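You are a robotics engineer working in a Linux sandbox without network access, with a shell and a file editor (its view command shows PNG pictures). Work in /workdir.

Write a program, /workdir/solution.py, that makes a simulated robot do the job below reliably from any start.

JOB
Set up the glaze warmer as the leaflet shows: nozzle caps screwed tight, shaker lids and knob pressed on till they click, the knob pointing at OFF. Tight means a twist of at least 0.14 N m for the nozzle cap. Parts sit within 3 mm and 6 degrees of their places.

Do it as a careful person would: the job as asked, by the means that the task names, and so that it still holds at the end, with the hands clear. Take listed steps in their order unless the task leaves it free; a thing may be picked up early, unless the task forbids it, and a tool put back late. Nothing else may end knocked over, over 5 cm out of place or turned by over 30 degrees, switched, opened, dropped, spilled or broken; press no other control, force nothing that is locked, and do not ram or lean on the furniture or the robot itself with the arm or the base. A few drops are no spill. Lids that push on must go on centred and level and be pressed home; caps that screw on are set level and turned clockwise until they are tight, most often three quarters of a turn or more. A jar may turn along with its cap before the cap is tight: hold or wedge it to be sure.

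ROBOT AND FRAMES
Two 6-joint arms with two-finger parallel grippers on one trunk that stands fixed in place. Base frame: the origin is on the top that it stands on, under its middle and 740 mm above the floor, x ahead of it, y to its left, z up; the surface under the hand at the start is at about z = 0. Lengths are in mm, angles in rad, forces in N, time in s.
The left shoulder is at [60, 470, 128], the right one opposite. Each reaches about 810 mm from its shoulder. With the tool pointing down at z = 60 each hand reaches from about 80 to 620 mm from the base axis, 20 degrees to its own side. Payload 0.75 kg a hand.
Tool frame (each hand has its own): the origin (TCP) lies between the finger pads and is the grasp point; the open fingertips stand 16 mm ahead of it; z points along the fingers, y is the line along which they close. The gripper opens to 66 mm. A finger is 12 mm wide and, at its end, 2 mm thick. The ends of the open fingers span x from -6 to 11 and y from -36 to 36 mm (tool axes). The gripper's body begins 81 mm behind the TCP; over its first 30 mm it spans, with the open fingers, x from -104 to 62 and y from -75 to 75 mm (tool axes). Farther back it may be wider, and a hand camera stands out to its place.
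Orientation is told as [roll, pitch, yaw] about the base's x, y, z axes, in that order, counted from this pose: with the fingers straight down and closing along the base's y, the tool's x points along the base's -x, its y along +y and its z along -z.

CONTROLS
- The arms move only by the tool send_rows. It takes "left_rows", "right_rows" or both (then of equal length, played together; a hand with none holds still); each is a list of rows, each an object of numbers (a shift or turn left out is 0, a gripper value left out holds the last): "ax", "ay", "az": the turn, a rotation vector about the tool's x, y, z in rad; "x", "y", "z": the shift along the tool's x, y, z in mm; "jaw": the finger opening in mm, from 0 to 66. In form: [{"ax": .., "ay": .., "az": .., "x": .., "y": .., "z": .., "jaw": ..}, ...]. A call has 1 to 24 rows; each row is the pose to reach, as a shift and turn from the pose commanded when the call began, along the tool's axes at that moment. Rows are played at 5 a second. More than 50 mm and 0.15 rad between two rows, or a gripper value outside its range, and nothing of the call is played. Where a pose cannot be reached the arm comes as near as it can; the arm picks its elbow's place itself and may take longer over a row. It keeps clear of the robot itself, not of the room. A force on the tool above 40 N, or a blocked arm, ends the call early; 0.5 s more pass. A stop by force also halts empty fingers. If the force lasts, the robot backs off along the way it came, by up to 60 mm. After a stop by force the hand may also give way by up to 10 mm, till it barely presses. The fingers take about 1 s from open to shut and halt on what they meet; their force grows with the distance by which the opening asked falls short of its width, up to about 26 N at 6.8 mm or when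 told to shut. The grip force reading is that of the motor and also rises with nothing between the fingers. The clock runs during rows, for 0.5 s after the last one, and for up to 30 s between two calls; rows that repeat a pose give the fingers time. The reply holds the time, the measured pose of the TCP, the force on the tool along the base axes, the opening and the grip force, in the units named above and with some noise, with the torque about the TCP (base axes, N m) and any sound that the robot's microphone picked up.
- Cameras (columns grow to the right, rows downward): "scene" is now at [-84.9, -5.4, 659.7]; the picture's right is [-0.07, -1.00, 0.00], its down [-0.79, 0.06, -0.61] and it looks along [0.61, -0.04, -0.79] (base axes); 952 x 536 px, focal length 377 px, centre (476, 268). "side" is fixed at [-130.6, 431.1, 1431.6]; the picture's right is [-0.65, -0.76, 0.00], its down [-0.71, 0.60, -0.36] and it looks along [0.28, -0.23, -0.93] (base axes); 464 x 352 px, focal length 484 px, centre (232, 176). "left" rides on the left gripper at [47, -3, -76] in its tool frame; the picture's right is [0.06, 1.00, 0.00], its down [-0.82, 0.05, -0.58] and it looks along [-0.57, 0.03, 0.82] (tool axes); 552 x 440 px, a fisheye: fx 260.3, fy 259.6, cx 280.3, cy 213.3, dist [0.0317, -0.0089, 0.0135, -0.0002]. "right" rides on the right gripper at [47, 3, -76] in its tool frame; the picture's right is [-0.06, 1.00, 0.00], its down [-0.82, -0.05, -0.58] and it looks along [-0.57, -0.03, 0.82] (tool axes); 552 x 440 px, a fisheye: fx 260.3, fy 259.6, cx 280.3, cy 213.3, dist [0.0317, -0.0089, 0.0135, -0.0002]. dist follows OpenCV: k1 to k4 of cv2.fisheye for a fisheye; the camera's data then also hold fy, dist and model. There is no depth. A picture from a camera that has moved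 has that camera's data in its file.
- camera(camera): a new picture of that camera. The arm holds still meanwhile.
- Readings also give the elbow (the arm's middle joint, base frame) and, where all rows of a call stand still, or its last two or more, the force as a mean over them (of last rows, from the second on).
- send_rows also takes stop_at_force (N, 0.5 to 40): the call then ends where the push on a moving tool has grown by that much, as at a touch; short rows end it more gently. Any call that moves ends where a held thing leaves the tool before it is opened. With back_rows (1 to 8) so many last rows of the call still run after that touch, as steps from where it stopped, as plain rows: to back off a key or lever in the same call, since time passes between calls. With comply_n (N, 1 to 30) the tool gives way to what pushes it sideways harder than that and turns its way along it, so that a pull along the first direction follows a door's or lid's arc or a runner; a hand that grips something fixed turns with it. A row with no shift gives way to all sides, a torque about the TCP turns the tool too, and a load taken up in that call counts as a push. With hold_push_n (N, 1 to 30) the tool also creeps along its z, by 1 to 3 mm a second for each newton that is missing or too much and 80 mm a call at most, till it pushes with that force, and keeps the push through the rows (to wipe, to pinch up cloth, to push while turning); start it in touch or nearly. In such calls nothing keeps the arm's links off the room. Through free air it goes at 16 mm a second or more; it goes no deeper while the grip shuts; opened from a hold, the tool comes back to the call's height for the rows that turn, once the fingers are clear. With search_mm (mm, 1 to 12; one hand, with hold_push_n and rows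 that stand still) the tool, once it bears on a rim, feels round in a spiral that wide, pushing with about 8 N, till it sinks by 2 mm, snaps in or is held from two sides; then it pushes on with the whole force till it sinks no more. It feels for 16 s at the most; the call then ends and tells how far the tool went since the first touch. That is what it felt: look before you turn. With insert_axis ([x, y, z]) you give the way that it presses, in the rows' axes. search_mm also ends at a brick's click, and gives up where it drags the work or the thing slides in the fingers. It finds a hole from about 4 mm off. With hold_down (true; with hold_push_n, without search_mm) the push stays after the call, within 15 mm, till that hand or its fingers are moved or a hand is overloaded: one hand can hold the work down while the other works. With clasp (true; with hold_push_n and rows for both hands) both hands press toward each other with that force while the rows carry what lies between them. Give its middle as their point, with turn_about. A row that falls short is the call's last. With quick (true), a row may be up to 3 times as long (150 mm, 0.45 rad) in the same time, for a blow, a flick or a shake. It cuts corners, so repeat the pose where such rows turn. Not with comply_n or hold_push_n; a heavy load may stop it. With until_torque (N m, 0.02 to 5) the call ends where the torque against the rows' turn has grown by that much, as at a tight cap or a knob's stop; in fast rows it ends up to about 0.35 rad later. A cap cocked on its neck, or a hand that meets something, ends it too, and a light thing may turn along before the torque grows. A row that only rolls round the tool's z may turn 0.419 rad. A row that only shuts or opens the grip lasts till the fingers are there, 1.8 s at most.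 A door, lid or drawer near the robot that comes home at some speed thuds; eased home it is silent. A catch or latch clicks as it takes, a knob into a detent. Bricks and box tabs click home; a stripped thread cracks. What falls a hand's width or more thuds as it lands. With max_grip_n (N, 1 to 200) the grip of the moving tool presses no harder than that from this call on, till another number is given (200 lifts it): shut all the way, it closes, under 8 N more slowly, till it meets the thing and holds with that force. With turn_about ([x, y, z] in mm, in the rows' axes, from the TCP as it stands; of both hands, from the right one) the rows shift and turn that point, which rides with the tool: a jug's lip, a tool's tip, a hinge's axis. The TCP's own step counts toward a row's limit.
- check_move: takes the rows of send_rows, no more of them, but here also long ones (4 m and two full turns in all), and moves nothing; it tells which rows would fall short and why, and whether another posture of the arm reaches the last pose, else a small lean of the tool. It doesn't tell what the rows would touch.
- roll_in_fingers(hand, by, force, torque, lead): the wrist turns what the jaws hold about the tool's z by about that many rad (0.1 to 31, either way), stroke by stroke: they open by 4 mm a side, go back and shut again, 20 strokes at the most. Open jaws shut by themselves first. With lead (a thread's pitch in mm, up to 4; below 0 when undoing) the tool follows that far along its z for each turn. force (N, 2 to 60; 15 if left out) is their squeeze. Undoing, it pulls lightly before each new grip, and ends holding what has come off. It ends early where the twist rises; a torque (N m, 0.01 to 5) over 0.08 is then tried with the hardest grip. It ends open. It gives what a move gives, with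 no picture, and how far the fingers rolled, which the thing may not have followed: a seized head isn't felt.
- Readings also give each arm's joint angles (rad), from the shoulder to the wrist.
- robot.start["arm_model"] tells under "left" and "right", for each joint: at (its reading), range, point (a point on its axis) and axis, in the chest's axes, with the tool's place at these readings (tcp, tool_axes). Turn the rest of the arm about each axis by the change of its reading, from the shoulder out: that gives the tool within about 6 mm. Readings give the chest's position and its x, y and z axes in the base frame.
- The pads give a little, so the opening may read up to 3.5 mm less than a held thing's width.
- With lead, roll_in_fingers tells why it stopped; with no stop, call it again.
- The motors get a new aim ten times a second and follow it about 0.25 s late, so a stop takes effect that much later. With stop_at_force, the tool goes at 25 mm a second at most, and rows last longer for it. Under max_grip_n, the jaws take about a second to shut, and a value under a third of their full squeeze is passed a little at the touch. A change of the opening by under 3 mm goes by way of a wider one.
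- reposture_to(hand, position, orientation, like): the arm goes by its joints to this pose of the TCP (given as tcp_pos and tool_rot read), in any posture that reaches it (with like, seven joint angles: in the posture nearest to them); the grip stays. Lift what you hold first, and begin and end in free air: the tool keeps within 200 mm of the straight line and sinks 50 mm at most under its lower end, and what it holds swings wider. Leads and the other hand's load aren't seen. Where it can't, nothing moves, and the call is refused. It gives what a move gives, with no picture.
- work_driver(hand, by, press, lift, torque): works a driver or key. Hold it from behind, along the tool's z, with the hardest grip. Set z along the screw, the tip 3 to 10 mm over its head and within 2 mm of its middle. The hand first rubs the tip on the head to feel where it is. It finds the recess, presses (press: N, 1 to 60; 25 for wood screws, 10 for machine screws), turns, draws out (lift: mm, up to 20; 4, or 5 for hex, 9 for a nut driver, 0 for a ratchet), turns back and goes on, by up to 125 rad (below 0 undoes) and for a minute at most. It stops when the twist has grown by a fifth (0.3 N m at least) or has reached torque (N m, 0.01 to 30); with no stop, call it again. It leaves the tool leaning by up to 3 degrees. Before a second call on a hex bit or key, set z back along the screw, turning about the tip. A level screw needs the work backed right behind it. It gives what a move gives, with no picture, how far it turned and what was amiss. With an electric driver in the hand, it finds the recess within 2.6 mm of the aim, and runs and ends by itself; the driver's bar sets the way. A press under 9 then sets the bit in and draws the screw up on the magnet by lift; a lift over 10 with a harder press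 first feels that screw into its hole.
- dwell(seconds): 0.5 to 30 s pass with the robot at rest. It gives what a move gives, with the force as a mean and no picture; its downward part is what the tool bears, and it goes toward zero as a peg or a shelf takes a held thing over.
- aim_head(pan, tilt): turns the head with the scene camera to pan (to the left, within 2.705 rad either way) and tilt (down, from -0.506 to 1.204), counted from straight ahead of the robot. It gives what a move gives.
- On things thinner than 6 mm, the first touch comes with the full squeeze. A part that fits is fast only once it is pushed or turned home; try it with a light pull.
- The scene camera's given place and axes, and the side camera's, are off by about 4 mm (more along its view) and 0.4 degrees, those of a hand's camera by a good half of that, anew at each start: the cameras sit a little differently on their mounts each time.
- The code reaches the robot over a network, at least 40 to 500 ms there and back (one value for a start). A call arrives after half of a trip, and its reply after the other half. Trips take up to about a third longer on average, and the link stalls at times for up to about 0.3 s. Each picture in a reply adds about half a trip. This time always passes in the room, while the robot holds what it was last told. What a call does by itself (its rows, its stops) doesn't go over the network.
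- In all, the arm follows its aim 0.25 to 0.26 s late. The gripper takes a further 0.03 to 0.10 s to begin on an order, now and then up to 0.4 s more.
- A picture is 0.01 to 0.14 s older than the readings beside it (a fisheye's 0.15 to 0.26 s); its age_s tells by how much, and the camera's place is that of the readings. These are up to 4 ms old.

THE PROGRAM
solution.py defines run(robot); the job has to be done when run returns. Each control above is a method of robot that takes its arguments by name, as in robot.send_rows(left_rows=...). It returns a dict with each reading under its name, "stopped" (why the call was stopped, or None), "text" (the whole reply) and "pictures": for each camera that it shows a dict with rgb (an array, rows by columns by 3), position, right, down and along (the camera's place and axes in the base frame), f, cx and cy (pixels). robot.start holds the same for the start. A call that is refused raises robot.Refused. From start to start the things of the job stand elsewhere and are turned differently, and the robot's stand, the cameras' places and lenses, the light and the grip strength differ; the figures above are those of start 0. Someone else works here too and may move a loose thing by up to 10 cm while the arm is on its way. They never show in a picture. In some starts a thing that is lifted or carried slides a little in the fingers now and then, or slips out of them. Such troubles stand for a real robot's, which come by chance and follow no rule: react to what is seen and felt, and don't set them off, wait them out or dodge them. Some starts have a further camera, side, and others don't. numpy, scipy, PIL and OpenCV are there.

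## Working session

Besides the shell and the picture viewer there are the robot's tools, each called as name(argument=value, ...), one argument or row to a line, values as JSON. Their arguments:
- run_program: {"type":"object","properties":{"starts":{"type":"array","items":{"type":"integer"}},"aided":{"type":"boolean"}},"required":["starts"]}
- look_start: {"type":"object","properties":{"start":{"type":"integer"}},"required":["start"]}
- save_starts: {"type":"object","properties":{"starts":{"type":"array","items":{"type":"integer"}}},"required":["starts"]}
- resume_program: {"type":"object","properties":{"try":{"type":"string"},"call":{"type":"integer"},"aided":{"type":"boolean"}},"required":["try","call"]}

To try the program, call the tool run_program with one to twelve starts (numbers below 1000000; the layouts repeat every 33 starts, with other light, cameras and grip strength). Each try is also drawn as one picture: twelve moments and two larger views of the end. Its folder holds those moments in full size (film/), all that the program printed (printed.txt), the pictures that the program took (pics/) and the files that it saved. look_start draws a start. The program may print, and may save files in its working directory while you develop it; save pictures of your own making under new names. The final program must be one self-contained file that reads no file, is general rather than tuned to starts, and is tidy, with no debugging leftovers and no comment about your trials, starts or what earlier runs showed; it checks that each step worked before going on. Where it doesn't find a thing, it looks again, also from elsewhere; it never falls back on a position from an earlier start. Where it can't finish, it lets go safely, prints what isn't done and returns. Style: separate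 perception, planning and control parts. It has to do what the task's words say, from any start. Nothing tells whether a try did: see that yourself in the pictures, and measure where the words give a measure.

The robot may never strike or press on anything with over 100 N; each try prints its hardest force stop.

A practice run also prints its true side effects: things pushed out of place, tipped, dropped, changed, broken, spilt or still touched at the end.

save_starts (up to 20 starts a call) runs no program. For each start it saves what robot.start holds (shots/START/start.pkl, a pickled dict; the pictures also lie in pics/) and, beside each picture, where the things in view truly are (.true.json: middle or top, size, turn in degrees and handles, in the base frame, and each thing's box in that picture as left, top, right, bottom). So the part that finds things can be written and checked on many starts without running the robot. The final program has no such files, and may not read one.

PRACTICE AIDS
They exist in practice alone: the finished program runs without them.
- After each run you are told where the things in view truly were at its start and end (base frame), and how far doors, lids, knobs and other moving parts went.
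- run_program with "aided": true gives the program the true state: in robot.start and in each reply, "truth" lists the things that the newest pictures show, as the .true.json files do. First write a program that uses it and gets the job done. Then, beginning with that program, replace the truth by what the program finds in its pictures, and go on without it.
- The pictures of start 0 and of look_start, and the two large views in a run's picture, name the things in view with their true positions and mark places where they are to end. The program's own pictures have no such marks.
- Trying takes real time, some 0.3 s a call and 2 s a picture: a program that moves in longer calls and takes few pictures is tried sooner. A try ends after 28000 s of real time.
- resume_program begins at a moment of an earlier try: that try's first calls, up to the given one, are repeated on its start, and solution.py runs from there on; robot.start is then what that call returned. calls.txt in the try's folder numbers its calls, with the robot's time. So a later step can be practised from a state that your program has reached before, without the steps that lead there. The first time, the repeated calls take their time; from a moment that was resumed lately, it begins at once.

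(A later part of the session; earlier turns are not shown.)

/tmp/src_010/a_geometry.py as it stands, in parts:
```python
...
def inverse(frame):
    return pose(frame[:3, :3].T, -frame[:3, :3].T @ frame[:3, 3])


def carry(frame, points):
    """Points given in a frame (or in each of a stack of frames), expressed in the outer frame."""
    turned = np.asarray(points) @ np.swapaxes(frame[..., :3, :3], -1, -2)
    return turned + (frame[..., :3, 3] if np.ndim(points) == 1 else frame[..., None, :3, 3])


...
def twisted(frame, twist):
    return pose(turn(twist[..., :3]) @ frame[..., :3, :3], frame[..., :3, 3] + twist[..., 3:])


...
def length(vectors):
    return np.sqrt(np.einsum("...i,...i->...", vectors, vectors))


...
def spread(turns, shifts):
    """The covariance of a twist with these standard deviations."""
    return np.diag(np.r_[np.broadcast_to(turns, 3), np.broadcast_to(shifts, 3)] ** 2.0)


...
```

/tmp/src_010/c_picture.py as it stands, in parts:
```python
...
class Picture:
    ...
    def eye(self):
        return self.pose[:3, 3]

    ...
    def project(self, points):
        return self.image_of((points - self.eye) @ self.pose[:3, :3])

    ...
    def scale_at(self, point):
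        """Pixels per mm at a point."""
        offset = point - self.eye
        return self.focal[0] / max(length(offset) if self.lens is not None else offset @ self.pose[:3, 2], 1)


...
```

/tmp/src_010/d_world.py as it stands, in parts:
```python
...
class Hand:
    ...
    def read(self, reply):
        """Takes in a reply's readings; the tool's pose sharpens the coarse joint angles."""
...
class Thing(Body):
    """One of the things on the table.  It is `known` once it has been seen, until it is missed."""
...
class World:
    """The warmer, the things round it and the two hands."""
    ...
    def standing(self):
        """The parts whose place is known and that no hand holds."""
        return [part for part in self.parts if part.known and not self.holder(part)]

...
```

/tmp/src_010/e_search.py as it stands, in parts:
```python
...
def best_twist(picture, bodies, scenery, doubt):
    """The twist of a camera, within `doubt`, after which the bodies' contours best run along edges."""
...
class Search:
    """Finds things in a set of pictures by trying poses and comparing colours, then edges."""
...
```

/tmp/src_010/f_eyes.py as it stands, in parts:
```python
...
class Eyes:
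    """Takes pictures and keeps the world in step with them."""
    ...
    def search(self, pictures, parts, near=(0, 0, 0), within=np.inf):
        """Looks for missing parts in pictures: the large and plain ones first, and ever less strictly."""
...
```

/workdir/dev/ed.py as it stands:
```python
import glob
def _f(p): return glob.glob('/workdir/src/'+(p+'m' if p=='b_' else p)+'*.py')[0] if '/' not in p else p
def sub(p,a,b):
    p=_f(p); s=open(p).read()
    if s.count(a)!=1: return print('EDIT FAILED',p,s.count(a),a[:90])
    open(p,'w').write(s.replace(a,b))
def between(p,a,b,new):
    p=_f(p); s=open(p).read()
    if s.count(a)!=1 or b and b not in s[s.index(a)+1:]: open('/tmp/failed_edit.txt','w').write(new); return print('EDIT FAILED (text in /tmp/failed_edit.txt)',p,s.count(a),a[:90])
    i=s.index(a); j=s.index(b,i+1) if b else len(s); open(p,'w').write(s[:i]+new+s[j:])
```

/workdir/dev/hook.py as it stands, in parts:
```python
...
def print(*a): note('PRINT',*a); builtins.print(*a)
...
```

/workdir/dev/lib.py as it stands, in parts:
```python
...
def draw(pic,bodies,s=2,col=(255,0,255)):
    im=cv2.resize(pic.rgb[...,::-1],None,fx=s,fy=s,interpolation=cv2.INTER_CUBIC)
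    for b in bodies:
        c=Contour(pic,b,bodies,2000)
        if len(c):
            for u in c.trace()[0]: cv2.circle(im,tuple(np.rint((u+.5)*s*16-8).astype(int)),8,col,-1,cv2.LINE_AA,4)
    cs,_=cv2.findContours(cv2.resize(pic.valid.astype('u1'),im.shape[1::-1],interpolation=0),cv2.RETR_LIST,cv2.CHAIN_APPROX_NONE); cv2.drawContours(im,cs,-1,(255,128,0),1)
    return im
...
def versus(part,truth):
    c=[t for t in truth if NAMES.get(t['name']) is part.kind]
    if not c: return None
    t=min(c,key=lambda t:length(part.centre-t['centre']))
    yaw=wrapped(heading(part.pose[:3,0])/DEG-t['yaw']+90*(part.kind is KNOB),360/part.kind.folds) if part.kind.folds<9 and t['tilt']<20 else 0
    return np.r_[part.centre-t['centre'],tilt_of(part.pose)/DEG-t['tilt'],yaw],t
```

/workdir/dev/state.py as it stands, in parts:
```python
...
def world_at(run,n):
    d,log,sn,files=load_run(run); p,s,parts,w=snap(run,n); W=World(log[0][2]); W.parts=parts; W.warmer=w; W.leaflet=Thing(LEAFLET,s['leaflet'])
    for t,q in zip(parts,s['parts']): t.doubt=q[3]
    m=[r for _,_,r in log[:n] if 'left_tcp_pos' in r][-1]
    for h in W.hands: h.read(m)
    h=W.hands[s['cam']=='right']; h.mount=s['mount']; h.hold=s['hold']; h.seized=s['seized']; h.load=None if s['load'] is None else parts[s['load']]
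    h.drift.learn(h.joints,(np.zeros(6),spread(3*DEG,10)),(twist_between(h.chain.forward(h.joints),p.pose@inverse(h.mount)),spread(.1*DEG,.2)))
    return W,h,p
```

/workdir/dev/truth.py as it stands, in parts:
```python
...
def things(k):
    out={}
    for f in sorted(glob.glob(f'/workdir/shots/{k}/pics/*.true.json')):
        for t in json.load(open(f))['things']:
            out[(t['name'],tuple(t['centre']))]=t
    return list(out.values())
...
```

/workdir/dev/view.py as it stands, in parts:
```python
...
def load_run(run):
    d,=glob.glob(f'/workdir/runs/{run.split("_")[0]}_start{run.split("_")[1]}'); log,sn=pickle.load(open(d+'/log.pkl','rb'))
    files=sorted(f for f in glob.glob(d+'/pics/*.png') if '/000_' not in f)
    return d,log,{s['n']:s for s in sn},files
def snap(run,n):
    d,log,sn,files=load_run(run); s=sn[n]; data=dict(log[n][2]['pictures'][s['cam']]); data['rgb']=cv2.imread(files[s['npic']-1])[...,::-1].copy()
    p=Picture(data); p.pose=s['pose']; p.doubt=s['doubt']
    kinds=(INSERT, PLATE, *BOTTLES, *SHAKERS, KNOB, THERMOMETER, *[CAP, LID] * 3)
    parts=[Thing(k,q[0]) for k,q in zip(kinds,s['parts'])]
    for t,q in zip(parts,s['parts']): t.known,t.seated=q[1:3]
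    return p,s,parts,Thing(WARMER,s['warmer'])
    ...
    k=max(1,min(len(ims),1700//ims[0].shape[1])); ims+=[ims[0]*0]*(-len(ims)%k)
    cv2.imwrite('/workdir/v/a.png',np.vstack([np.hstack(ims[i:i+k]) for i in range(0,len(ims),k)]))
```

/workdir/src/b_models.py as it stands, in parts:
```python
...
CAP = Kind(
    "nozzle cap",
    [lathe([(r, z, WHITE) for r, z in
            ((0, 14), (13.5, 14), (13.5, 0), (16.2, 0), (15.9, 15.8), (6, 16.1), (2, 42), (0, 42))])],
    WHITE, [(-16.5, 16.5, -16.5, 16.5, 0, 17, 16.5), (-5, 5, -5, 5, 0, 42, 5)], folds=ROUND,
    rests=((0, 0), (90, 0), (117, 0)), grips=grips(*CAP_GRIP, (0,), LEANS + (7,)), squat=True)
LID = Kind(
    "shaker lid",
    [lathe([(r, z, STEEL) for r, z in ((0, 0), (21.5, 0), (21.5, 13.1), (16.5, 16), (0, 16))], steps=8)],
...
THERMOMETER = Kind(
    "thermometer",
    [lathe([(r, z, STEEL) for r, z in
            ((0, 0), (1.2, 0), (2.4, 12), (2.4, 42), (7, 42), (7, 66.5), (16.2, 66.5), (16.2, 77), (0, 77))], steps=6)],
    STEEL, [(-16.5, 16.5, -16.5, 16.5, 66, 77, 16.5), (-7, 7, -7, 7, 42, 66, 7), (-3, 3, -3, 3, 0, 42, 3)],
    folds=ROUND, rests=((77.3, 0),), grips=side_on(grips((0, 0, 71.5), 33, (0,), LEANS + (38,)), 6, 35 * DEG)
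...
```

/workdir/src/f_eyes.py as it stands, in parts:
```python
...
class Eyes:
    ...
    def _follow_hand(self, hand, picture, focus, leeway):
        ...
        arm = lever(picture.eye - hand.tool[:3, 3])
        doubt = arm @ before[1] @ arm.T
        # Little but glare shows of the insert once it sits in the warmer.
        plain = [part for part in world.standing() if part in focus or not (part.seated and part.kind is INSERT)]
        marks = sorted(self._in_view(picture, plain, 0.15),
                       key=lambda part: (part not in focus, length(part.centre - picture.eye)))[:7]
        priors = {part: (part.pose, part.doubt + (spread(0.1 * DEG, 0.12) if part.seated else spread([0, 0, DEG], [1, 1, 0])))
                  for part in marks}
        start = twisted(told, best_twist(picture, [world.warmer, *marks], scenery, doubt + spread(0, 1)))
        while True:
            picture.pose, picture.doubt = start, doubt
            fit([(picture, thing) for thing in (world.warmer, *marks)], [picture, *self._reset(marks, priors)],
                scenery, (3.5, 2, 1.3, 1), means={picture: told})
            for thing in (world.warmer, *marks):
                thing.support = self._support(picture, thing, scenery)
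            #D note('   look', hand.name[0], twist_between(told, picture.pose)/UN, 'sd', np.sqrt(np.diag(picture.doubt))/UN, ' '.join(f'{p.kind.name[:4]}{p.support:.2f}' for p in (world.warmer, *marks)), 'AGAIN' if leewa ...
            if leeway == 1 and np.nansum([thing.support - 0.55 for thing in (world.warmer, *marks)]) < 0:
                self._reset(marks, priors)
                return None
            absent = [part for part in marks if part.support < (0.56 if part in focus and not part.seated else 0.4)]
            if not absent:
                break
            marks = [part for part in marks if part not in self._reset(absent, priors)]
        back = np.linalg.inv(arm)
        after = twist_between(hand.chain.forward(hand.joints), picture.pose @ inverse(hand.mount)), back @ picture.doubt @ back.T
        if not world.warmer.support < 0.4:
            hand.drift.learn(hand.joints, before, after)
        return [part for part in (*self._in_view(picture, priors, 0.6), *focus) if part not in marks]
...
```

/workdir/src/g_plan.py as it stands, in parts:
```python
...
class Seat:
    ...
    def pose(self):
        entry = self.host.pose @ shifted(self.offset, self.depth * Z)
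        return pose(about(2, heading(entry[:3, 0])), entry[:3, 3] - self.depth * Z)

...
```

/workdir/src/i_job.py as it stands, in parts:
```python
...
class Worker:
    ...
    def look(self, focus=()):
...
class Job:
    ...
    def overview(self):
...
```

```bash
cd /workdir; f() { awk -v a=$2 -v b=$3 '($1>=a && $1<=b)' runs/010_start$1/notes.txt | grep "PECK\|aimed\| pic \|PRINT\|confirm\|PLAN\|MISSED\|look\|TEXT\|gap [0-9.]* [0-9]" | cut -c1-190 | sed 's/shaker lid/lid/;s/  */ /g;s/sd \[[^]]*\]//'; }; f 15 482 492; echo; f 27 424 434; echo; grep -n "left the tool" runs/010_start3/notes.txt | cut -c1-60; f 3 484 575 | grep -v look
```

```text
482 873 look r [ 0.1 0.0 -0.0 0.1 -0.1 -0.0]  warm0.90 nozz0.61 nozz0.58 pand0.83 ther0.79 well0.78 stra0.84 shak0.81 
482 873 pic 122 nozzle cap true [ 41.0 -46.0 165.0] tilt 0 yaw -83.0 est-true [0.1 0.5 1.0] tilt 0.5
482 873 confirm 0.61 0.61 [-0.3 -0.4 0.6 0.5 1.1 0.3] [-0.6 -1.0 0.0 0.8 0.9 0.7]
482 873 PLAN red shaker right final cost 1.0 lean 15 15 [ 173.5 -240.3 42.3]
484 877 look r [-0.0 -0.2 -0.4 -0.4 1.3 -0.6]  warm0.78 red 0.16 yell0.89 shak0.89 shak0.60 ther0.82 nozz0.72 pand0.79 
484 877 look r [-0.1 -0.2 -0.4 -0.4 1.5 -0.6]  warm0.80 yell0.89 shak0.89 shak0.60 ther0.82 nozz0.72 pand0.79 
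484 877 MISSED red shaker refound [ 201.9 -200.7 42.0] focus
484 877 pic 123 red shaker true [ -14.0 -166.0 42.0] tilt 0 yaw -5.0 est-true [-10.3 -12.5 -0.0] tilt 0.1
484 877 PRINT the red shaker isn't where it was
484 877 PLAN red shaker right final cost 1.0 lean 15 15 [ 201.9 -200.7 42.0]
486 880 look r [-0.2 0.2 0.0 0.7 0.4 0.5]  warm0.81 red 0.22 shak0.83 shak0.69 ther0.80 nozz0.67 pand0.78 well0.62 
486 880 look r [-0.2 0.2 -0.0 0.6 0.4 0.5]  warm0.81 shak0.84 shak0.69 ther0.80 nozz0.67 pand0.78 well0.62 
486 880 MISSED red shaker refound [ 214.3 -184.4 42.1] focus
486 880 pic 124 red shaker true [ -12.0 -163.0 42.0] tilt 0 yaw -5.0 est-true [0.4 0.6 0.1] tilt 0.0
486 880 PRINT the red shaker isn't where it was
486 880 PLAN red shaker right final cost 1.6 lean 15 15 [ 214.3 -184.4 42.1]
488 884 look r [0.1 0.0 0.0 0.1 0.1 0.1]  warm0.82 red 0.90 shak0.82 ther0.79 shak0.75 nozz0.64 pand0.77 well0.70 
488 884 pic 125 red shaker true [ -12.0 -163.0 42.0] tilt 0 yaw -5.0 est-true [0.2 0.2 0.4] tilt 0.0
490 886 look r [ 0.1 0.1 0.1 0.6 0.2 -0.2]  warm0.79 red 0.87 shak0.73 ther0.57 pand0.79 well0.63 stra0.80 heatnan 
490 886 pic 126 red shaker true [ -12.0 -163.0 42.0] tilt 0 yaw -5.0 est-true [ 0.1 -0.1 0.6] tilt 0.1
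492 890 gap 38.4 40.0

424 777 look r [-0.0 0.1 0.1 -0.5 0.4 -0.3]  warm0.83 red 0.83 well0.80 choc0.86 stra0.84 
424 777 pic 111 red shaker true [-53.0 99.0 74.0] tilt 0 yaw -126.0 est-true [-0.3 -0.4 0.0] tilt 0.9
424 777 confirm 0.83 0.85 [-0.9 -0.1 -0.4 -0.0 -0.0 0.0] [-1.5 -0.3 0.0 0.1 -0.9 0.3]
424 777 PLAN yellow shaker right final cost 1.0 lean 15 15 [ 205.6 -276.2 42.5]
426 782 look r [ 0.0 -0.3 0.1 -0.9 0.8 -1.2]  warm0.82 yell0.06 blue0.83 shak0.92 shak0.93 ther0.78 nozz0.66 pand0.84 
426 782 look r [ 0.0 -0.4 0.0 -0.9 0.8 -1.2]  warm0.82 blue0.83 shak0.92 shak0.93 ther0.79 nozz0.66 pand0.84 
426 782 MISSED yellow shaker refound [ 216.9 -218.3 42.0] focus
426 782 pic 112 yellow shaker true [ -58.0 -234.0 42.0] tilt 0 yaw 89.0 est-true [ -2.7 -11.4 0.0] tilt 0.0
426 782 PRINT the yellow shaker isn't where it was
426 782 PLAN yellow shaker right final cost 1.0 lean 15 15 [ 216.9 -218.3 42.0]
428 786 look r [-0.0 -0.3 -0.1 -0.3 0.8 -0.5]  warm0.78 yell0.34 blue0.82 shak0.86 shak0.88 ther0.81 nozz0.68 pand0.85 
428 786 look r [-0.0 -0.4 -0.1 -0.6 0.8 -0.7]  warm0.78 blue0.81 shak0.86 shak0.88 ther0.81 nozz0.69 pand0.86 
428 786 MISSED yellow shaker refound [ 219.3 -206.2 42.1] focus
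428 786 pic 113 yellow shaker true [ -58.0 -234.0 42.0] tilt 0 yaw 89.0 est-true [-0.2 0.7 0.1] tilt 0.0
428 786 PRINT the yellow shaker isn't where it was
428 786 PLAN yellow shaker right final cost 1.1 lean 15 15 [ 219.3 -206.2 42.1]
430 789 look r [-0.0 0.0 0.1 -0.2 0.8 0.0]  warm0.81 yell0.91 shak0.86 shak0.84 ther0.82 nozz0.65 pand0.86 heat0.76 
430 789 pic 114 yellow shaker true [ -58.0 -234.0 42.0] tilt 0 yaw 89.0 est-true [-0.3 1.0 0.4] tilt 0.0
432 791 look r [ 0.2 -0.5 0.0 -0.5 -0.3 -1.1]  warm0.80 yell0.86 shak0.85 shak0.78 ther0.59 pand0.90 well0.56 chocnan 
432 791 pic 115 yellow shaker true [ -58.0 -234.0 42.0] tilt 0 yaw 89.0 est-true [-0.3 0.5 0.6] tilt 0.0
433 794 gap 38.5 40.0

381:196 403 PRINT in mount <run_path>.Setback: stopped in ro
382:196 403 PRINT stopped in row 9 (left hand): the held thi
976:493 954 PRINT in mount <run_path>.Setback: stopped in ro
977:493 954 PRINT stopped in row 10 (right hand): the held t
486 940 pic 130 yellow shaker true [-52.0 39.0 74.0] tilt 0 yaw 22.0 est-true [-0.9 -0.5 0.2] tilt 0.6
486 940 confirm 0.86 0.85 [-0.6 -0.2 1.8 0.4 -0.0 0.2] [-0.8 -0.3 0.0 0.4 -0.4 0.3]
486 940 PLAN blue shaker right final cost 1.0 lean 15 15 [ 191.6 -222.6 30.2]
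488 944 pic 131 blue shaker true [-132.0 -301.0 30.0] tilt 0 yaw -61.0 est-true [-0.1 0.2 0.3] tilt 0.1
490 947 pic 132 blue shaker true [-132.0 -301.0 30.0] tilt 0 yaw -61.0 est-true [-0.2 0.7 0.3] tilt 0.1
492 951 gap 38.2 40.0
493 954 PRINT in mount <run_path>.Setback: stopped in row 10 (right hand): the held thing left the tool; the commanded pose is now the measured one
493 954 PRINT stopped in row 10 (right hand): the held thing left the tool; the commanded pose is now the measured one
504 979 PLAN blue shaker right [110.0 160.0 0.0] cost 9.2 lean 45 45 [ 173.3 -156.7 19.9]
507 988 pic 136 blue shaker true [-150.0 -234.0 20.0] tilt 90 yaw -90.0 est-true [ 0.3 0.8 -0.0] tilt 89.7
509 991 pic 137 blue shaker true [-150.0 -234.0 20.0] tilt 90 yaw -90.0 est-true [-0.4 -0.4 0.5] tilt 89.4
510 994 gap 38.4 40.0
513 1002 pic 138 blue shaker true [-210.0 79.0 49.0] tilt 0 yaw -122.0 est-true [-0.9 -0.8 1.8] tilt 0.8
518 1009 pic 139 blue shaker true [-213.0 83.0 30.0] tilt 0 yaw -123.0 est-true [0.5 2.1 0.0] tilt 0.1
518 1009 PLAN blue shaker left final cost 0.0 lean 0 0 [110.3 163.2 30.0]
521 1020 pic 140 blue shaker true [-213.0 83.0 30.0] tilt 0 yaw -123.0 est-true [ 0.9 -0.8 0.1] tilt 0.1
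523 1022 pic 141 blue shaker true [-213.0 83.0 30.0] tilt 0 yaw -123.0 est-true [ 0.4 -1.3 0.2] tilt 0.2
525 1026 gap 38.4 40.0
527 1030 pic 142 blue shaker true [-52.0 -20.0 110.0] tilt 0 yaw -96.0 est-true [-0.5 -0.4 -0.4] tilt 0.8
529 1032 pic 143 blue shaker true [-53.0 -21.0 91.0] tilt 1 yaw -97.0 est-true [-0.9 -0.2 -0.4] tilt 0.3
532 1039 aimed [ 0.1 -0.2 0.2 0.6 1.0 -1.0]
534 1040 pic 144 blue shaker true [-53.0 -23.0 84.0] tilt 0 yaw -97.0 est-true [-0.2 -0.1 -0.5] tilt 0.3
534 1040 PECK blue shaker 0 -1.6 -1.4
537 1044 pic 145 blue shaker true [-53.0 -20.0 87.0] tilt 0 yaw -96.0 est-true [-0.7 -0.2 0.1] tilt 1.4
539 1049 aimed [ 0.1 -0.1 -0.4 0.1 -0.1 -1.5]
541 1050 pic 146 blue shaker true [-52.0 -23.0 84.0] tilt 2 yaw -95.0 est-true [-1.1 -0.2 -0.2] tilt 1.5
541 1050 PECK blue shaker 1 -1.7 -0.6
544 1054 pic 147 blue shaker true [-52.0 -21.0 92.0] tilt 1 yaw -97.0 est-true [-0.5 -0.5 0.4] tilt 0.3
547 1060 aimed [-0.1 0.2 0.1 -0.1 0.3 1.2]
549 1062 pic 148 blue shaker true [-53.0 -21.0 79.0] tilt 0 yaw -97.0 est-true [-0.4 -0.6 0.6] tilt 0.5
549 1062 PECK blue shaker 2 -5.6 -5.2
551 1064 pic 149 blue shaker true [-52.0 -22.0 74.0] tilt 1 yaw -97.0 est-true [-1.2 0.0 0.3] tilt 0.1
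554 1068 pic 150 blue shaker true [-52.0 -22.0 74.0] tilt 0 yaw -97.0 est-true [-1.3 -0.2 0.4] tilt 0.6
554 1068 confirm 0.82 0.84 [ 0.4 0.5 -0.5 -0.4 -0.2 0.4] [ 0.1 2.2 0.0 -2.1 -0.3 1.0]
554 1068 PLAN lid right [130.0 0.0 0.0] cost 10.9 lean 0 0 [ 345.9 -126.2 20.0]
557 1078 pic 151 lid true [ 22.0 -205.0 20.0] tilt 0 yaw -90.0 est-true [ 0.3 0.2 -0.0] tilt 0.1
559 1080 pic 152 lid true [ 22.0 -205.0 20.0] tilt 0 yaw -90.0 est-true [ 0.7 -0.2 0.1] tilt 0.1
562 1087 gap 42.0 43.0
564 1091 pic 153 lid true [-195.0 -76.0 30.0] tilt 0 yaw -23.0 est-true [ 1.9 -1.1 1.1] tilt 1.8
569 1099 pic 154 lid true [-196.0 -77.0 8.0] tilt 0 yaw -24.0 est-true [-0.1 -0.1 -0.0] tilt 0.0
569 1099 PLAN lid left final cost 2.1 lean 0 0 [127.4 1.0 8.0]
572 1109 pic 155 lid true [-196.0 -77.0 8.0] tilt 0 yaw -24.0 est-true [ 0.2 -0.6 -0.1] tilt 0.0
574 1112 pic 156 lid true [-196.0 -77.0 8.0] tilt 0 yaw -24.0 est-true [ 0.2 -0.4 -0.0] tilt 0.1
575 1115 gap 41.3 43.0
```

```bash
cd /workdir; cat > /tmp/e2.py <<'E'
import sys; sys.path.insert(0,'dev')
from ed import *
sub('f_','''        start = twisted(told, best_twist(picture, [world.warmer, *marks], scenery, doubt + spread(0, 1)))
''','''        # A part that is to be gripped has to show clearly, unless it has just done so.
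        needed = {part: 0.4 if part.seated or part not in focus else 0.47 if 0.6 < part.support < 0.8 else 0.56 for part in marks}
        start = twisted(told, best_twist(picture, [world.warmer, *marks], scenery, doubt + spread(0, 1)))
''')
sub('f_','part.support < (0.56 if part in focus and not part.seated else 0.4)]','part.support < needed[part]]')
E
python3 /tmp/e2.py; cat dev/det.py; cat dev/truth.py | head -30; ls runs/012_start14 runs/012_start14/pics; grep "found\|TEXT\|PRINT" runs/012_start14/notes.txt | head -30 | cut -c1-150;  grep "found" runs/012_start17/notes.txt | head -30 | cut -c1-150; python3 -c "
import sys; sys.path.insert(0,'dev')
from truth import things
for k in (2,14,17):
  print(k,[(t['name'],t['centre'],t['tilt'],t['yaw']) for t in things(k) if 'therm' in t['name'] or 'cap' in t['name']])"
```

```text
exec(open('/workdir/dev/lib.py').read())
class Fake:
    def camera(s,camera): return s.r
osg=Search.sightings
def sg(s,kind,*a):
    r=osg(s,kind,*a); o=''
    for x in r:
        v=versus(Thing(kind,OFF@x.thing.pose),tr); e=abs(v[0]).max() if v else 99
        o+=' | %s %d %.1f %.2f'%('OK' if e<4 else '~%d'%e if length(v[0][:3])<25 else 'x',x.score,x.suits,x.support)
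    if os.environ.get('V') or any(x.support>.45 and abs((versus(Thing(kind,OFF@x.thing.pose),tr) or [np.ones(1)*99])[0][:3]).max()>25 for x in r if kind is not CAP): print('  ',kind.name[:8],o)
    return r
Search.sightings=sg; import os
for run in sys.argv[1:]:
    log=pickle.load(open(f'runs/004_start{run}/log.pkl','rb')); tr={}
    for n,k,r in log:
        for t in r.get('truth',[]): tr[t['name'],tuple(np.round(np.array(t['centre'])/30))]=t
    tr=list(tr.values()); W=World(log[0][2]); R=Fake(); E=Eyes(lambda n,**k:R.camera(**k),W); pics=[]; t0=time.time()
    items=[]
    for n,k,r in log[1:12]:
        if n=='camera': items.append((k['camera'],last,r))
        else: last=r
    for i,(c,last,r) in enumerate(items[:1]+items[:0:-1]):
        for h in W.hands: h.read(last)
        R.r=r
        pics.append(E.overview() if c=='scene' else E.look(W.hands[c=='right']))
    pl=[t for t in tr if t['name']=='well plate'][0]['centre']; OFF=pose(np.eye(3),(pl[0]-45,pl[1]-285,0))@inverse(W.warmer.pose)
    t1=time.time(); S=E.search(pics,W.parts)
    print(run,W.warmer.pose[:2,3],'%.2f'%(heading(W.warmer.pose[:3,0])/DEG),np.array([Contour(p,W.warmer,W.scenery()).support() for p in pics]),'t %.1f %.1f'%(t1-t0,time.time()-t1))
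    o=''
    for p in W.parts:
        if not p.known: print('   MISSING',p.kind.name); continue
        v=versus(Thing(p.kind,OFF@p.pose),tr); p.known=False; bodies=W.scenery()+[Body([TABLE_TOP],W.warmer.pose)]; p.known=True; s=S.rate(p); o+=' %.2f'%s.support
        if v is None or abs(v[0]).max()>3.5: print('   ',p.kind.name,v and v[0],v and v[1]['tilt'],'%.2f'%s.support)
    print('  ',o)
    mont([draw(p,[W.warmer,W.leaflet]+W.standing(),1)[:440,(200 if p.lens is None else 0):][:,:552] for p in pics],3,f'v/d{run}.png')
    ims=[]
    for t in tr:
        if t['name'] in('dial thermometer',) or (t['name'] in('heat knob','shaker lid') and not any(p.known and p.kind is NAMES[t['name']] and abs(versus(Thing(p.kind,OFF@p.pose),[t])[0]).max()<6 for p in W.parts)):
            c=carry(inverse(OFF),t['centre'])
            for p in pics:
                u=p.project(c)
                if p.shows(u): s=90/(48*p.scale_at(c)); ims.append(cv2.warpAffine(draw(p,W.standing(),3),np.float32([[s/3,0,90-s*u[0]],[0,s/3,90-s*u[1]]]),(180,180)))
    cv2.imwrite(f'v/c{run}.png',mont(ims[:9],9,labels=[run]*9))
import json,glob
def things(k):
    out={}
    for f in sorted(glob.glob(f'/workdir/shots/{k}/pics/*.true.json')):
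        for t in json.load(open(f))['things']:
            out[(t['name'],tuple(t['centre']))]=t
    return list(out.values())
if __name__=='__main__':
    import collections
    by=collections.defaultdict(list)
    for k in range(40):
        for t in things(k): by[t['name']].append((k,t))
    for n,l in by.items():
        print(n, {tuple(t['size']) for k,t in l}, {a for k,t in l for a in t}-{'name','centre','size','yaw','tilt','foot_top_z','box'})
        print('  '+' '.join(f"{k}:{t['centre'][0]:.0f},{t['centre'][1]:.0f},{t['centre'][2]:.0f}"+(f"/y{t['yaw']:.0f}" if n in('water insert','well plate','heat knob') else '')+(f"/T{t['tilt']}" if t['tilt']>1 else '') for k,t in l if k<35 and (n not in('nozzle cap','shaker lid') or t['tilt']>1)))
runs/012_start14:
body.pkl
calls.txt
film
film.png
log.pkl
notes.txt
pics
printed.txt
solution.py
world.pkl

runs/012_start14/pics:
000_left.json
000_left.png
000_right.json
000_right.png
000_scene.json
000_scene.png
000_side.json
000_side.png
008_scene.json
008_scene.png
010_left.json
010_left.png
013_left.json
013_left.png
015_left.json
015_left.png
018_left.json
018_left.png
022_right.json
022_right.png
024_right.json
024_right.png
027_right.json
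027_right.png
029_right.json
029_right.png
24 39 found water insert True [461.9 347.4  55.3] 0
24 39 found well plate True [316.5 265.1  31.4] 0
24 39 found chocolate bottle True [230.7 369.3  71.1] 0
24 39 found strawberry bottle True [428.1  40.5  71.3] 0
24 39 found pandan bottle True [218.5 286.0  71.2] 0
24 39 found red shaker True [ 203.7 -234.9   42.2] 0
24 39 found yellow shaker True [ 127.9 -335.0   30.3] 0
24 39 found blue shaker True [ 216.5 -380.8   42.1] 0
24 39 found heat knob True [ 447.0 -224.1   22.6] 0
24 39 found thermometer False [ 0.0  0.0 38.5] 0
24 39 found nozzle cap True [ 380.1 -288.1   33.1] 0
24 39 found shaker lid True [ 304.6 -212.4   20.0] 0
24 39 found nozzle cap True [ 373.6 -224.1   33.1] 0
24 39 found shaker lid True [ 280.6 -345.7   20.0] 0
24 39 found nozzle cap True [ 377.8 -426.2   33.0] 0
24 39 found shaker lid True [ 261.6 -463.0    8.0] 0
26 80 PRINT real 298 waiting 65 calls 26 pics 9 clock 80.4
24 38 found water insert True [467.0 384.6  55.0] 0
24 38 found well plate True [315.1 310.8  31.1] 0
24 38 found chocolate bottle True [122.1 349.0  59.2] 0
24 38 found strawberry bottle True [425.5 153.8  71.2] 0
24 38 found pandan bottle True [ 76.5 193.3  20.9] 90
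24 38 found red shaker True [ 125.2 -174.0   30.2] 0
24 38 found yellow shaker True [ 221.7 -231.4   42.2] 0
24 38 found blue shaker True [ 192.4 -377.1   42.2] 0
24 38 found heat knob True [ 438.7 -204.5   22.6] 0
24 38 found thermometer False [ 0.0  0.0 38.5] 0
24 38 found nozzle cap True [ 369.5 -205.4   33.1] 0
24 38 found shaker lid True [ 291.6 -257.3   20.1] 0
24 38 found nozzle cap True [ 363.5 -296.6   33.2] 0
24 38 found shaker lid True [ 294.5 -165.2   20.1] 0
24 38 found nozzle cap True [ 457.6 -338.8   23.5] 117
24 38 found shaker lid True [ 277.6 -336.4   20.0] 0
2 [('dial thermometer', [186.0, -354.0, 10.0], 77, 148.0), ('nozzle cap', [425.0, -125.0, 33.0], 0, -90.0), ('nozzle cap', [404.0, -221.0, 33.0], 0, -123.0), ('nozzle cap', [425.0, -320.0, 33.0], 0, 113.0)]
14 [('dial thermometer', [185.0, -486.0, 10.0], 77, 24.0), ('nozzle cap', [375.0, -225.0, 33.0], 0, -90.0), ('nozzle cap', [381.0, -289.0, 33.0], 0, 67.0), ('nozzle cap', [378.0, -427.0, 33.0], 0, 24.0)]
17 [('dial thermometer', [479.0, -342.0, 17.0], 69, -128.0), ('nozzle cap', [375.0, -201.0, 33.0], 0, -90.0), ('nozzle cap', [369.0, -292.0, 33.0], 0, -106.0), ('nozzle cap', [326.0, -407.0, 21.0], 0, 72.0)]
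```

```bash
cd /workdir; cat > dev/surv.py <<'E'
"""python3 dev/surv.py RUN... : replays the first survey"""
from view import *
from truth import things
import os
def replay(run):
    cache=f'/tmp/surv_{run}.pkl'
    d,log,sn,files=load_run(run); W=World(log[0][2]); box={}; E=Eyes(lambda n,**k:box['r'],W); pics=[]; k=0
    last=int([l for l in open(d+'/notes.txt') if ' found ' in l][0].split()[0])
    for i,(n,a,r) in enumerate(log[1:last+1],1):
        if 'left_tcp_pos' in r:
            for h in W.hands: h.read(r)
        if not r['pictures']: continue
        k+=1
        if n!='camera' or (a['camera']!='scene' and i not in sn): continue
        c=a['camera']; box['r']={'pictures':{c:{**r['pictures'][c],'rgb':cv2.imread(files[k-1])[...,::-1].copy()}}}
        pics.append(E.overview() if c=='scene' else E.look(W.hands[c=='right']))
    tr=things(int(run.split('_')[1])%33); pl=[t for t in tr if t['name']=='well plate'][0]['centre']; OFF=pose(np.eye(3),(pl[0]-45,pl[1]-285,0))@inverse(W.warmer.pose)
    return W,E,pics,tr,OFF
if __name__=='__main__':
    osg=Search.sightings
    def sg(s,kind,*a):
        r=osg(s,kind,*a); o=''
        for x in r:
            v=versus(Thing(kind,OFF@x.thing.pose),tr); e=abs(v[0]).max() if v else 99
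            o+=' | %s %d %.1f %.2f'%('OK' if e<5 else '~%d'%e if length(v[0][:3])<25 else 'x',x.score,x.suits,x.support)
        if kind in (THERMOMETER,CAP) and os.environ.get('V'): print('  ',kind.name[:8],o)
        return r
    Search.sightings=sg; rows=[]
    for run in sys.argv[1:]:
        W,E,pics,tr,OFF=replay(run); t0=time.time(); E.search(pics,W.parts); print(run,'t %.0f'%(time.time()-t0))
        for p in W.parts:
            v=versus(Thing(p.kind,OFF@p.pose),tr)
            if not p.known: print('   MISSING',p.kind.name)
            elif v is None or abs(v[0]).max()>5: print('   ',p.kind.name,v and v[0])
        ims=[]
        for t in tr:
            if t['name']=='dial thermometer':
                c=carry(inverse(OFF),t['centre'])
                for p in pics:
                    u=p.project(c)
                    if np.all((u>0)&(u<p.size)): s=100/(55*p.scale_at(c)); ims.append(cv2.warpAffine(draw(p,W.standing(),3),np.float32([[s/3,0,100-s*u[0]],[0,s/3,100-s*u[1]]]),(200,200)))
        rows.append(np.hstack((ims+[np.zeros((200,200,3),'u1')]*6)[:6]))
    cv2.imwrite('/workdir/v/a.png',np.vstack(rows))
E
V=1 OMP_NUM_THREADS=1 python3 dev/surv.py 012_14 012_17 010_2
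```

```text
   nozzle c  | OK 9580 2.7 0.89 | OK 8822 2.8 0.90 | OK 9538 2.7 0.88 | x 10361 2.8 0.44 | ~119 9463 2.7 0.54 | x 8502 2.5 0.28
   thermome  | x 6267 1.3 -0.01 | x 6302 1.4 -0.03 | x 12157 2.8 -0.13 | x 7897 2.0 0.03
   nozzle c  | OK 4264 2.5 0.81 | ~123 4625 2.4 0.53 | ~117 4372 2.2 0.51 | x 3450 2.2 0.41
   thermome  | x 12601 2.9 -0.12 | x 6857 1.5 -0.00 | x 11342 2.6 -0.08 | x 11760 2.8 -0.16
   thermome  | OK 2491 1.6 0.74 | x 1461 1.2 0.25 | x 2406 1.7 0.35 | x 2196 1.8 0.37
012_14 t 61
   nozzle c  | OK 9127 2.7 0.89 | OK 8641 2.5 0.88 | ~48 7868 2.4 0.43 | ~117 9352 2.5 0.52 | ~127 10027 2.6 0.51 | OK 5017 2.7 0.88
   thermome  | OK 9794 2.5 0.70 | ~8 9132 2.3 0.59 | x 2870 2.6 0.37
012_17 t 30
   nozzle c  | OK 8624 2.8 0.89 | OK 9470 2.6 0.85 | OK 5924 2.6 0.86 | x 10448 2.6 0.42 | ~119 8946 2.6 0.51 | x 7766 2.2 0.25
   thermome  | OK 3029 2.0 0.71 | x 2739 2.0 0.40 | x 2984 2.4 0.26 | x 2944 2.3 0.22
010_2 t 36
```

View /workdir/v/a.png

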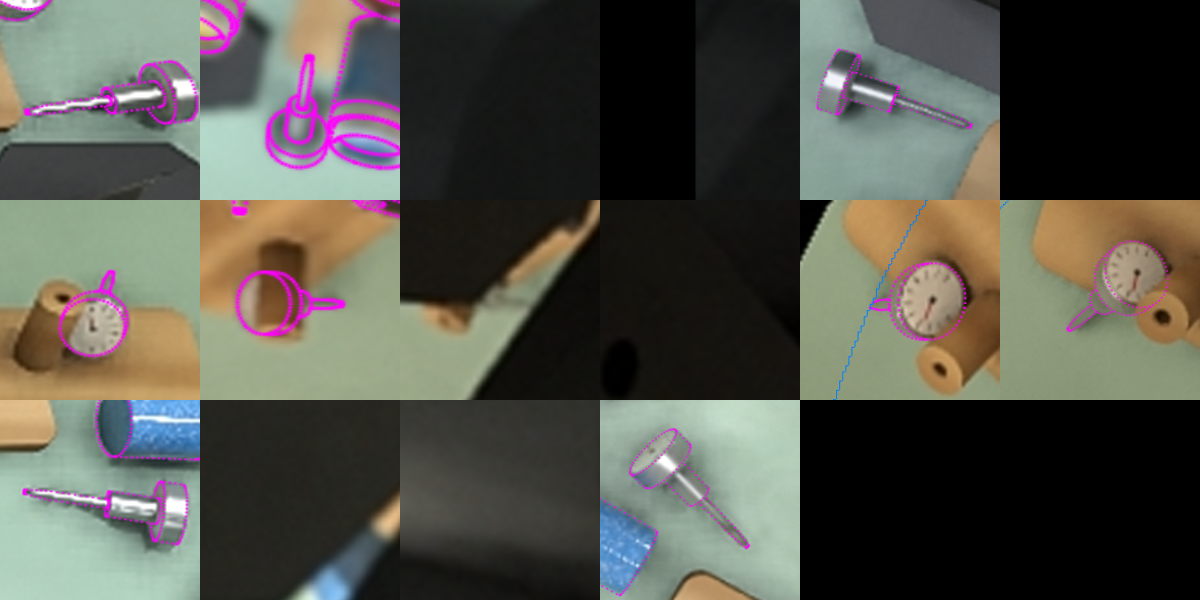

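```bash
cd /workdir; sed -i "s/x.score,x.suits,x.support)$/x.score,x.suits,x.support)+(' @%d,%d'%tuple(x.thing.centre[:2]))/" dev/surv.py; (V=1 OMP_NUM_THREADS=1 python3 dev/surv.py 012_14 > /tmp/o1 &  V=1 OMP_NUM_THREADS=1 python3 dev/surv.py 012_26 012_29 > /tmp/o2; wait); cat /tmp/o1 /tmp/o2; python3 dev/view.py 012_14 $(grep " look r" runs/012_start14/notes.txt | awk '{print $1}' | uniq | paste -sd,) - 0.75 d
```

```text
   nozzle c  | OK 9580 2.7 0.89 @380,-288 | OK 8822 2.8 0.90 @373,-224 | OK 9538 2.7 0.88 @380,-288 | x 10361 2.8 0.44 @310,-208 | ~119 9463 2.7 0.54 @379,-214 | x 8502 2.5 0.28 @294,-222
   thermome  | x 6267 1.3 -0.01 @434,291 | x 6302 1.4 -0.03 @437,299 | x 12157 2.8 -0.13 @486,340 | x 7897 2.0 0.03 @430,293
   nozzle c  | OK 4264 2.5 0.81 @377,-426 | ~123 4625 2.4 0.53 @386,-431 | ~117 4372 2.2 0.51 @384,-433 | x 3450 2.2 0.41 @268,-465
   thermome  | x 12601 2.9 -0.12 @482,334 | x 6857 1.5 -0.00 @434,285 | x 11342 2.6 -0.08 @446,305 | x 11760 2.8 -0.16 @487,345
   thermome  | OK 2491 1.6 0.74 @184,-486 | x 1461 1.2 0.25 @625,188 | x 2406 1.7 0.35 @671,190 | x 2196 1.8 0.37 @546,-224
012_14 t 47
   nozzle c  | OK 9519 2.6 0.88 @379,-306 | OK 8366 2.7 0.90 @405,-154 | ~118 9382 2.7 0.53 @414,-148 | OK 4774 2.5 0.84 @316,-413 | ~126 10368 2.6 0.43 @389,-306 | x 9483 2.8 0.41 @296,-173
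   thermome  | x 8966 1.9 0.02 @465,338 | x 5280 1.3 0.04 @434,317 | x 9702 2.5 -0.11 @522,329 | x 11455 2.6 -0.06 @477,275
   thermome  | OK 3433 2.4 0.75 @205,-397 | x 2223 1.8 0.33 @617,-180 | x 3076 2.0 0.46 @664,-184 | x 2039 1.8 0.37 @532,-179
012_26 t 33
   nozzle c  | OK 9714 2.7 0.87 @445,-285 | OK 6190 2.7 0.91 @462,-123 | OK 7499 2.7 0.84 @485,-379 | x 10806 2.8 0.41 @424,-217 | x 10481 2.7 0.43 @428,-220 | x 8074 2.4 0.29 @422,-228
   thermome  | OK 3125 2.1 0.72 @220,-411 | x 1805 1.9 0.21 @679,-155 | x 2440 2.0 0.31 @730,-157 | x 1537 1.1 0.14 @164,390
012_29 t 29
```

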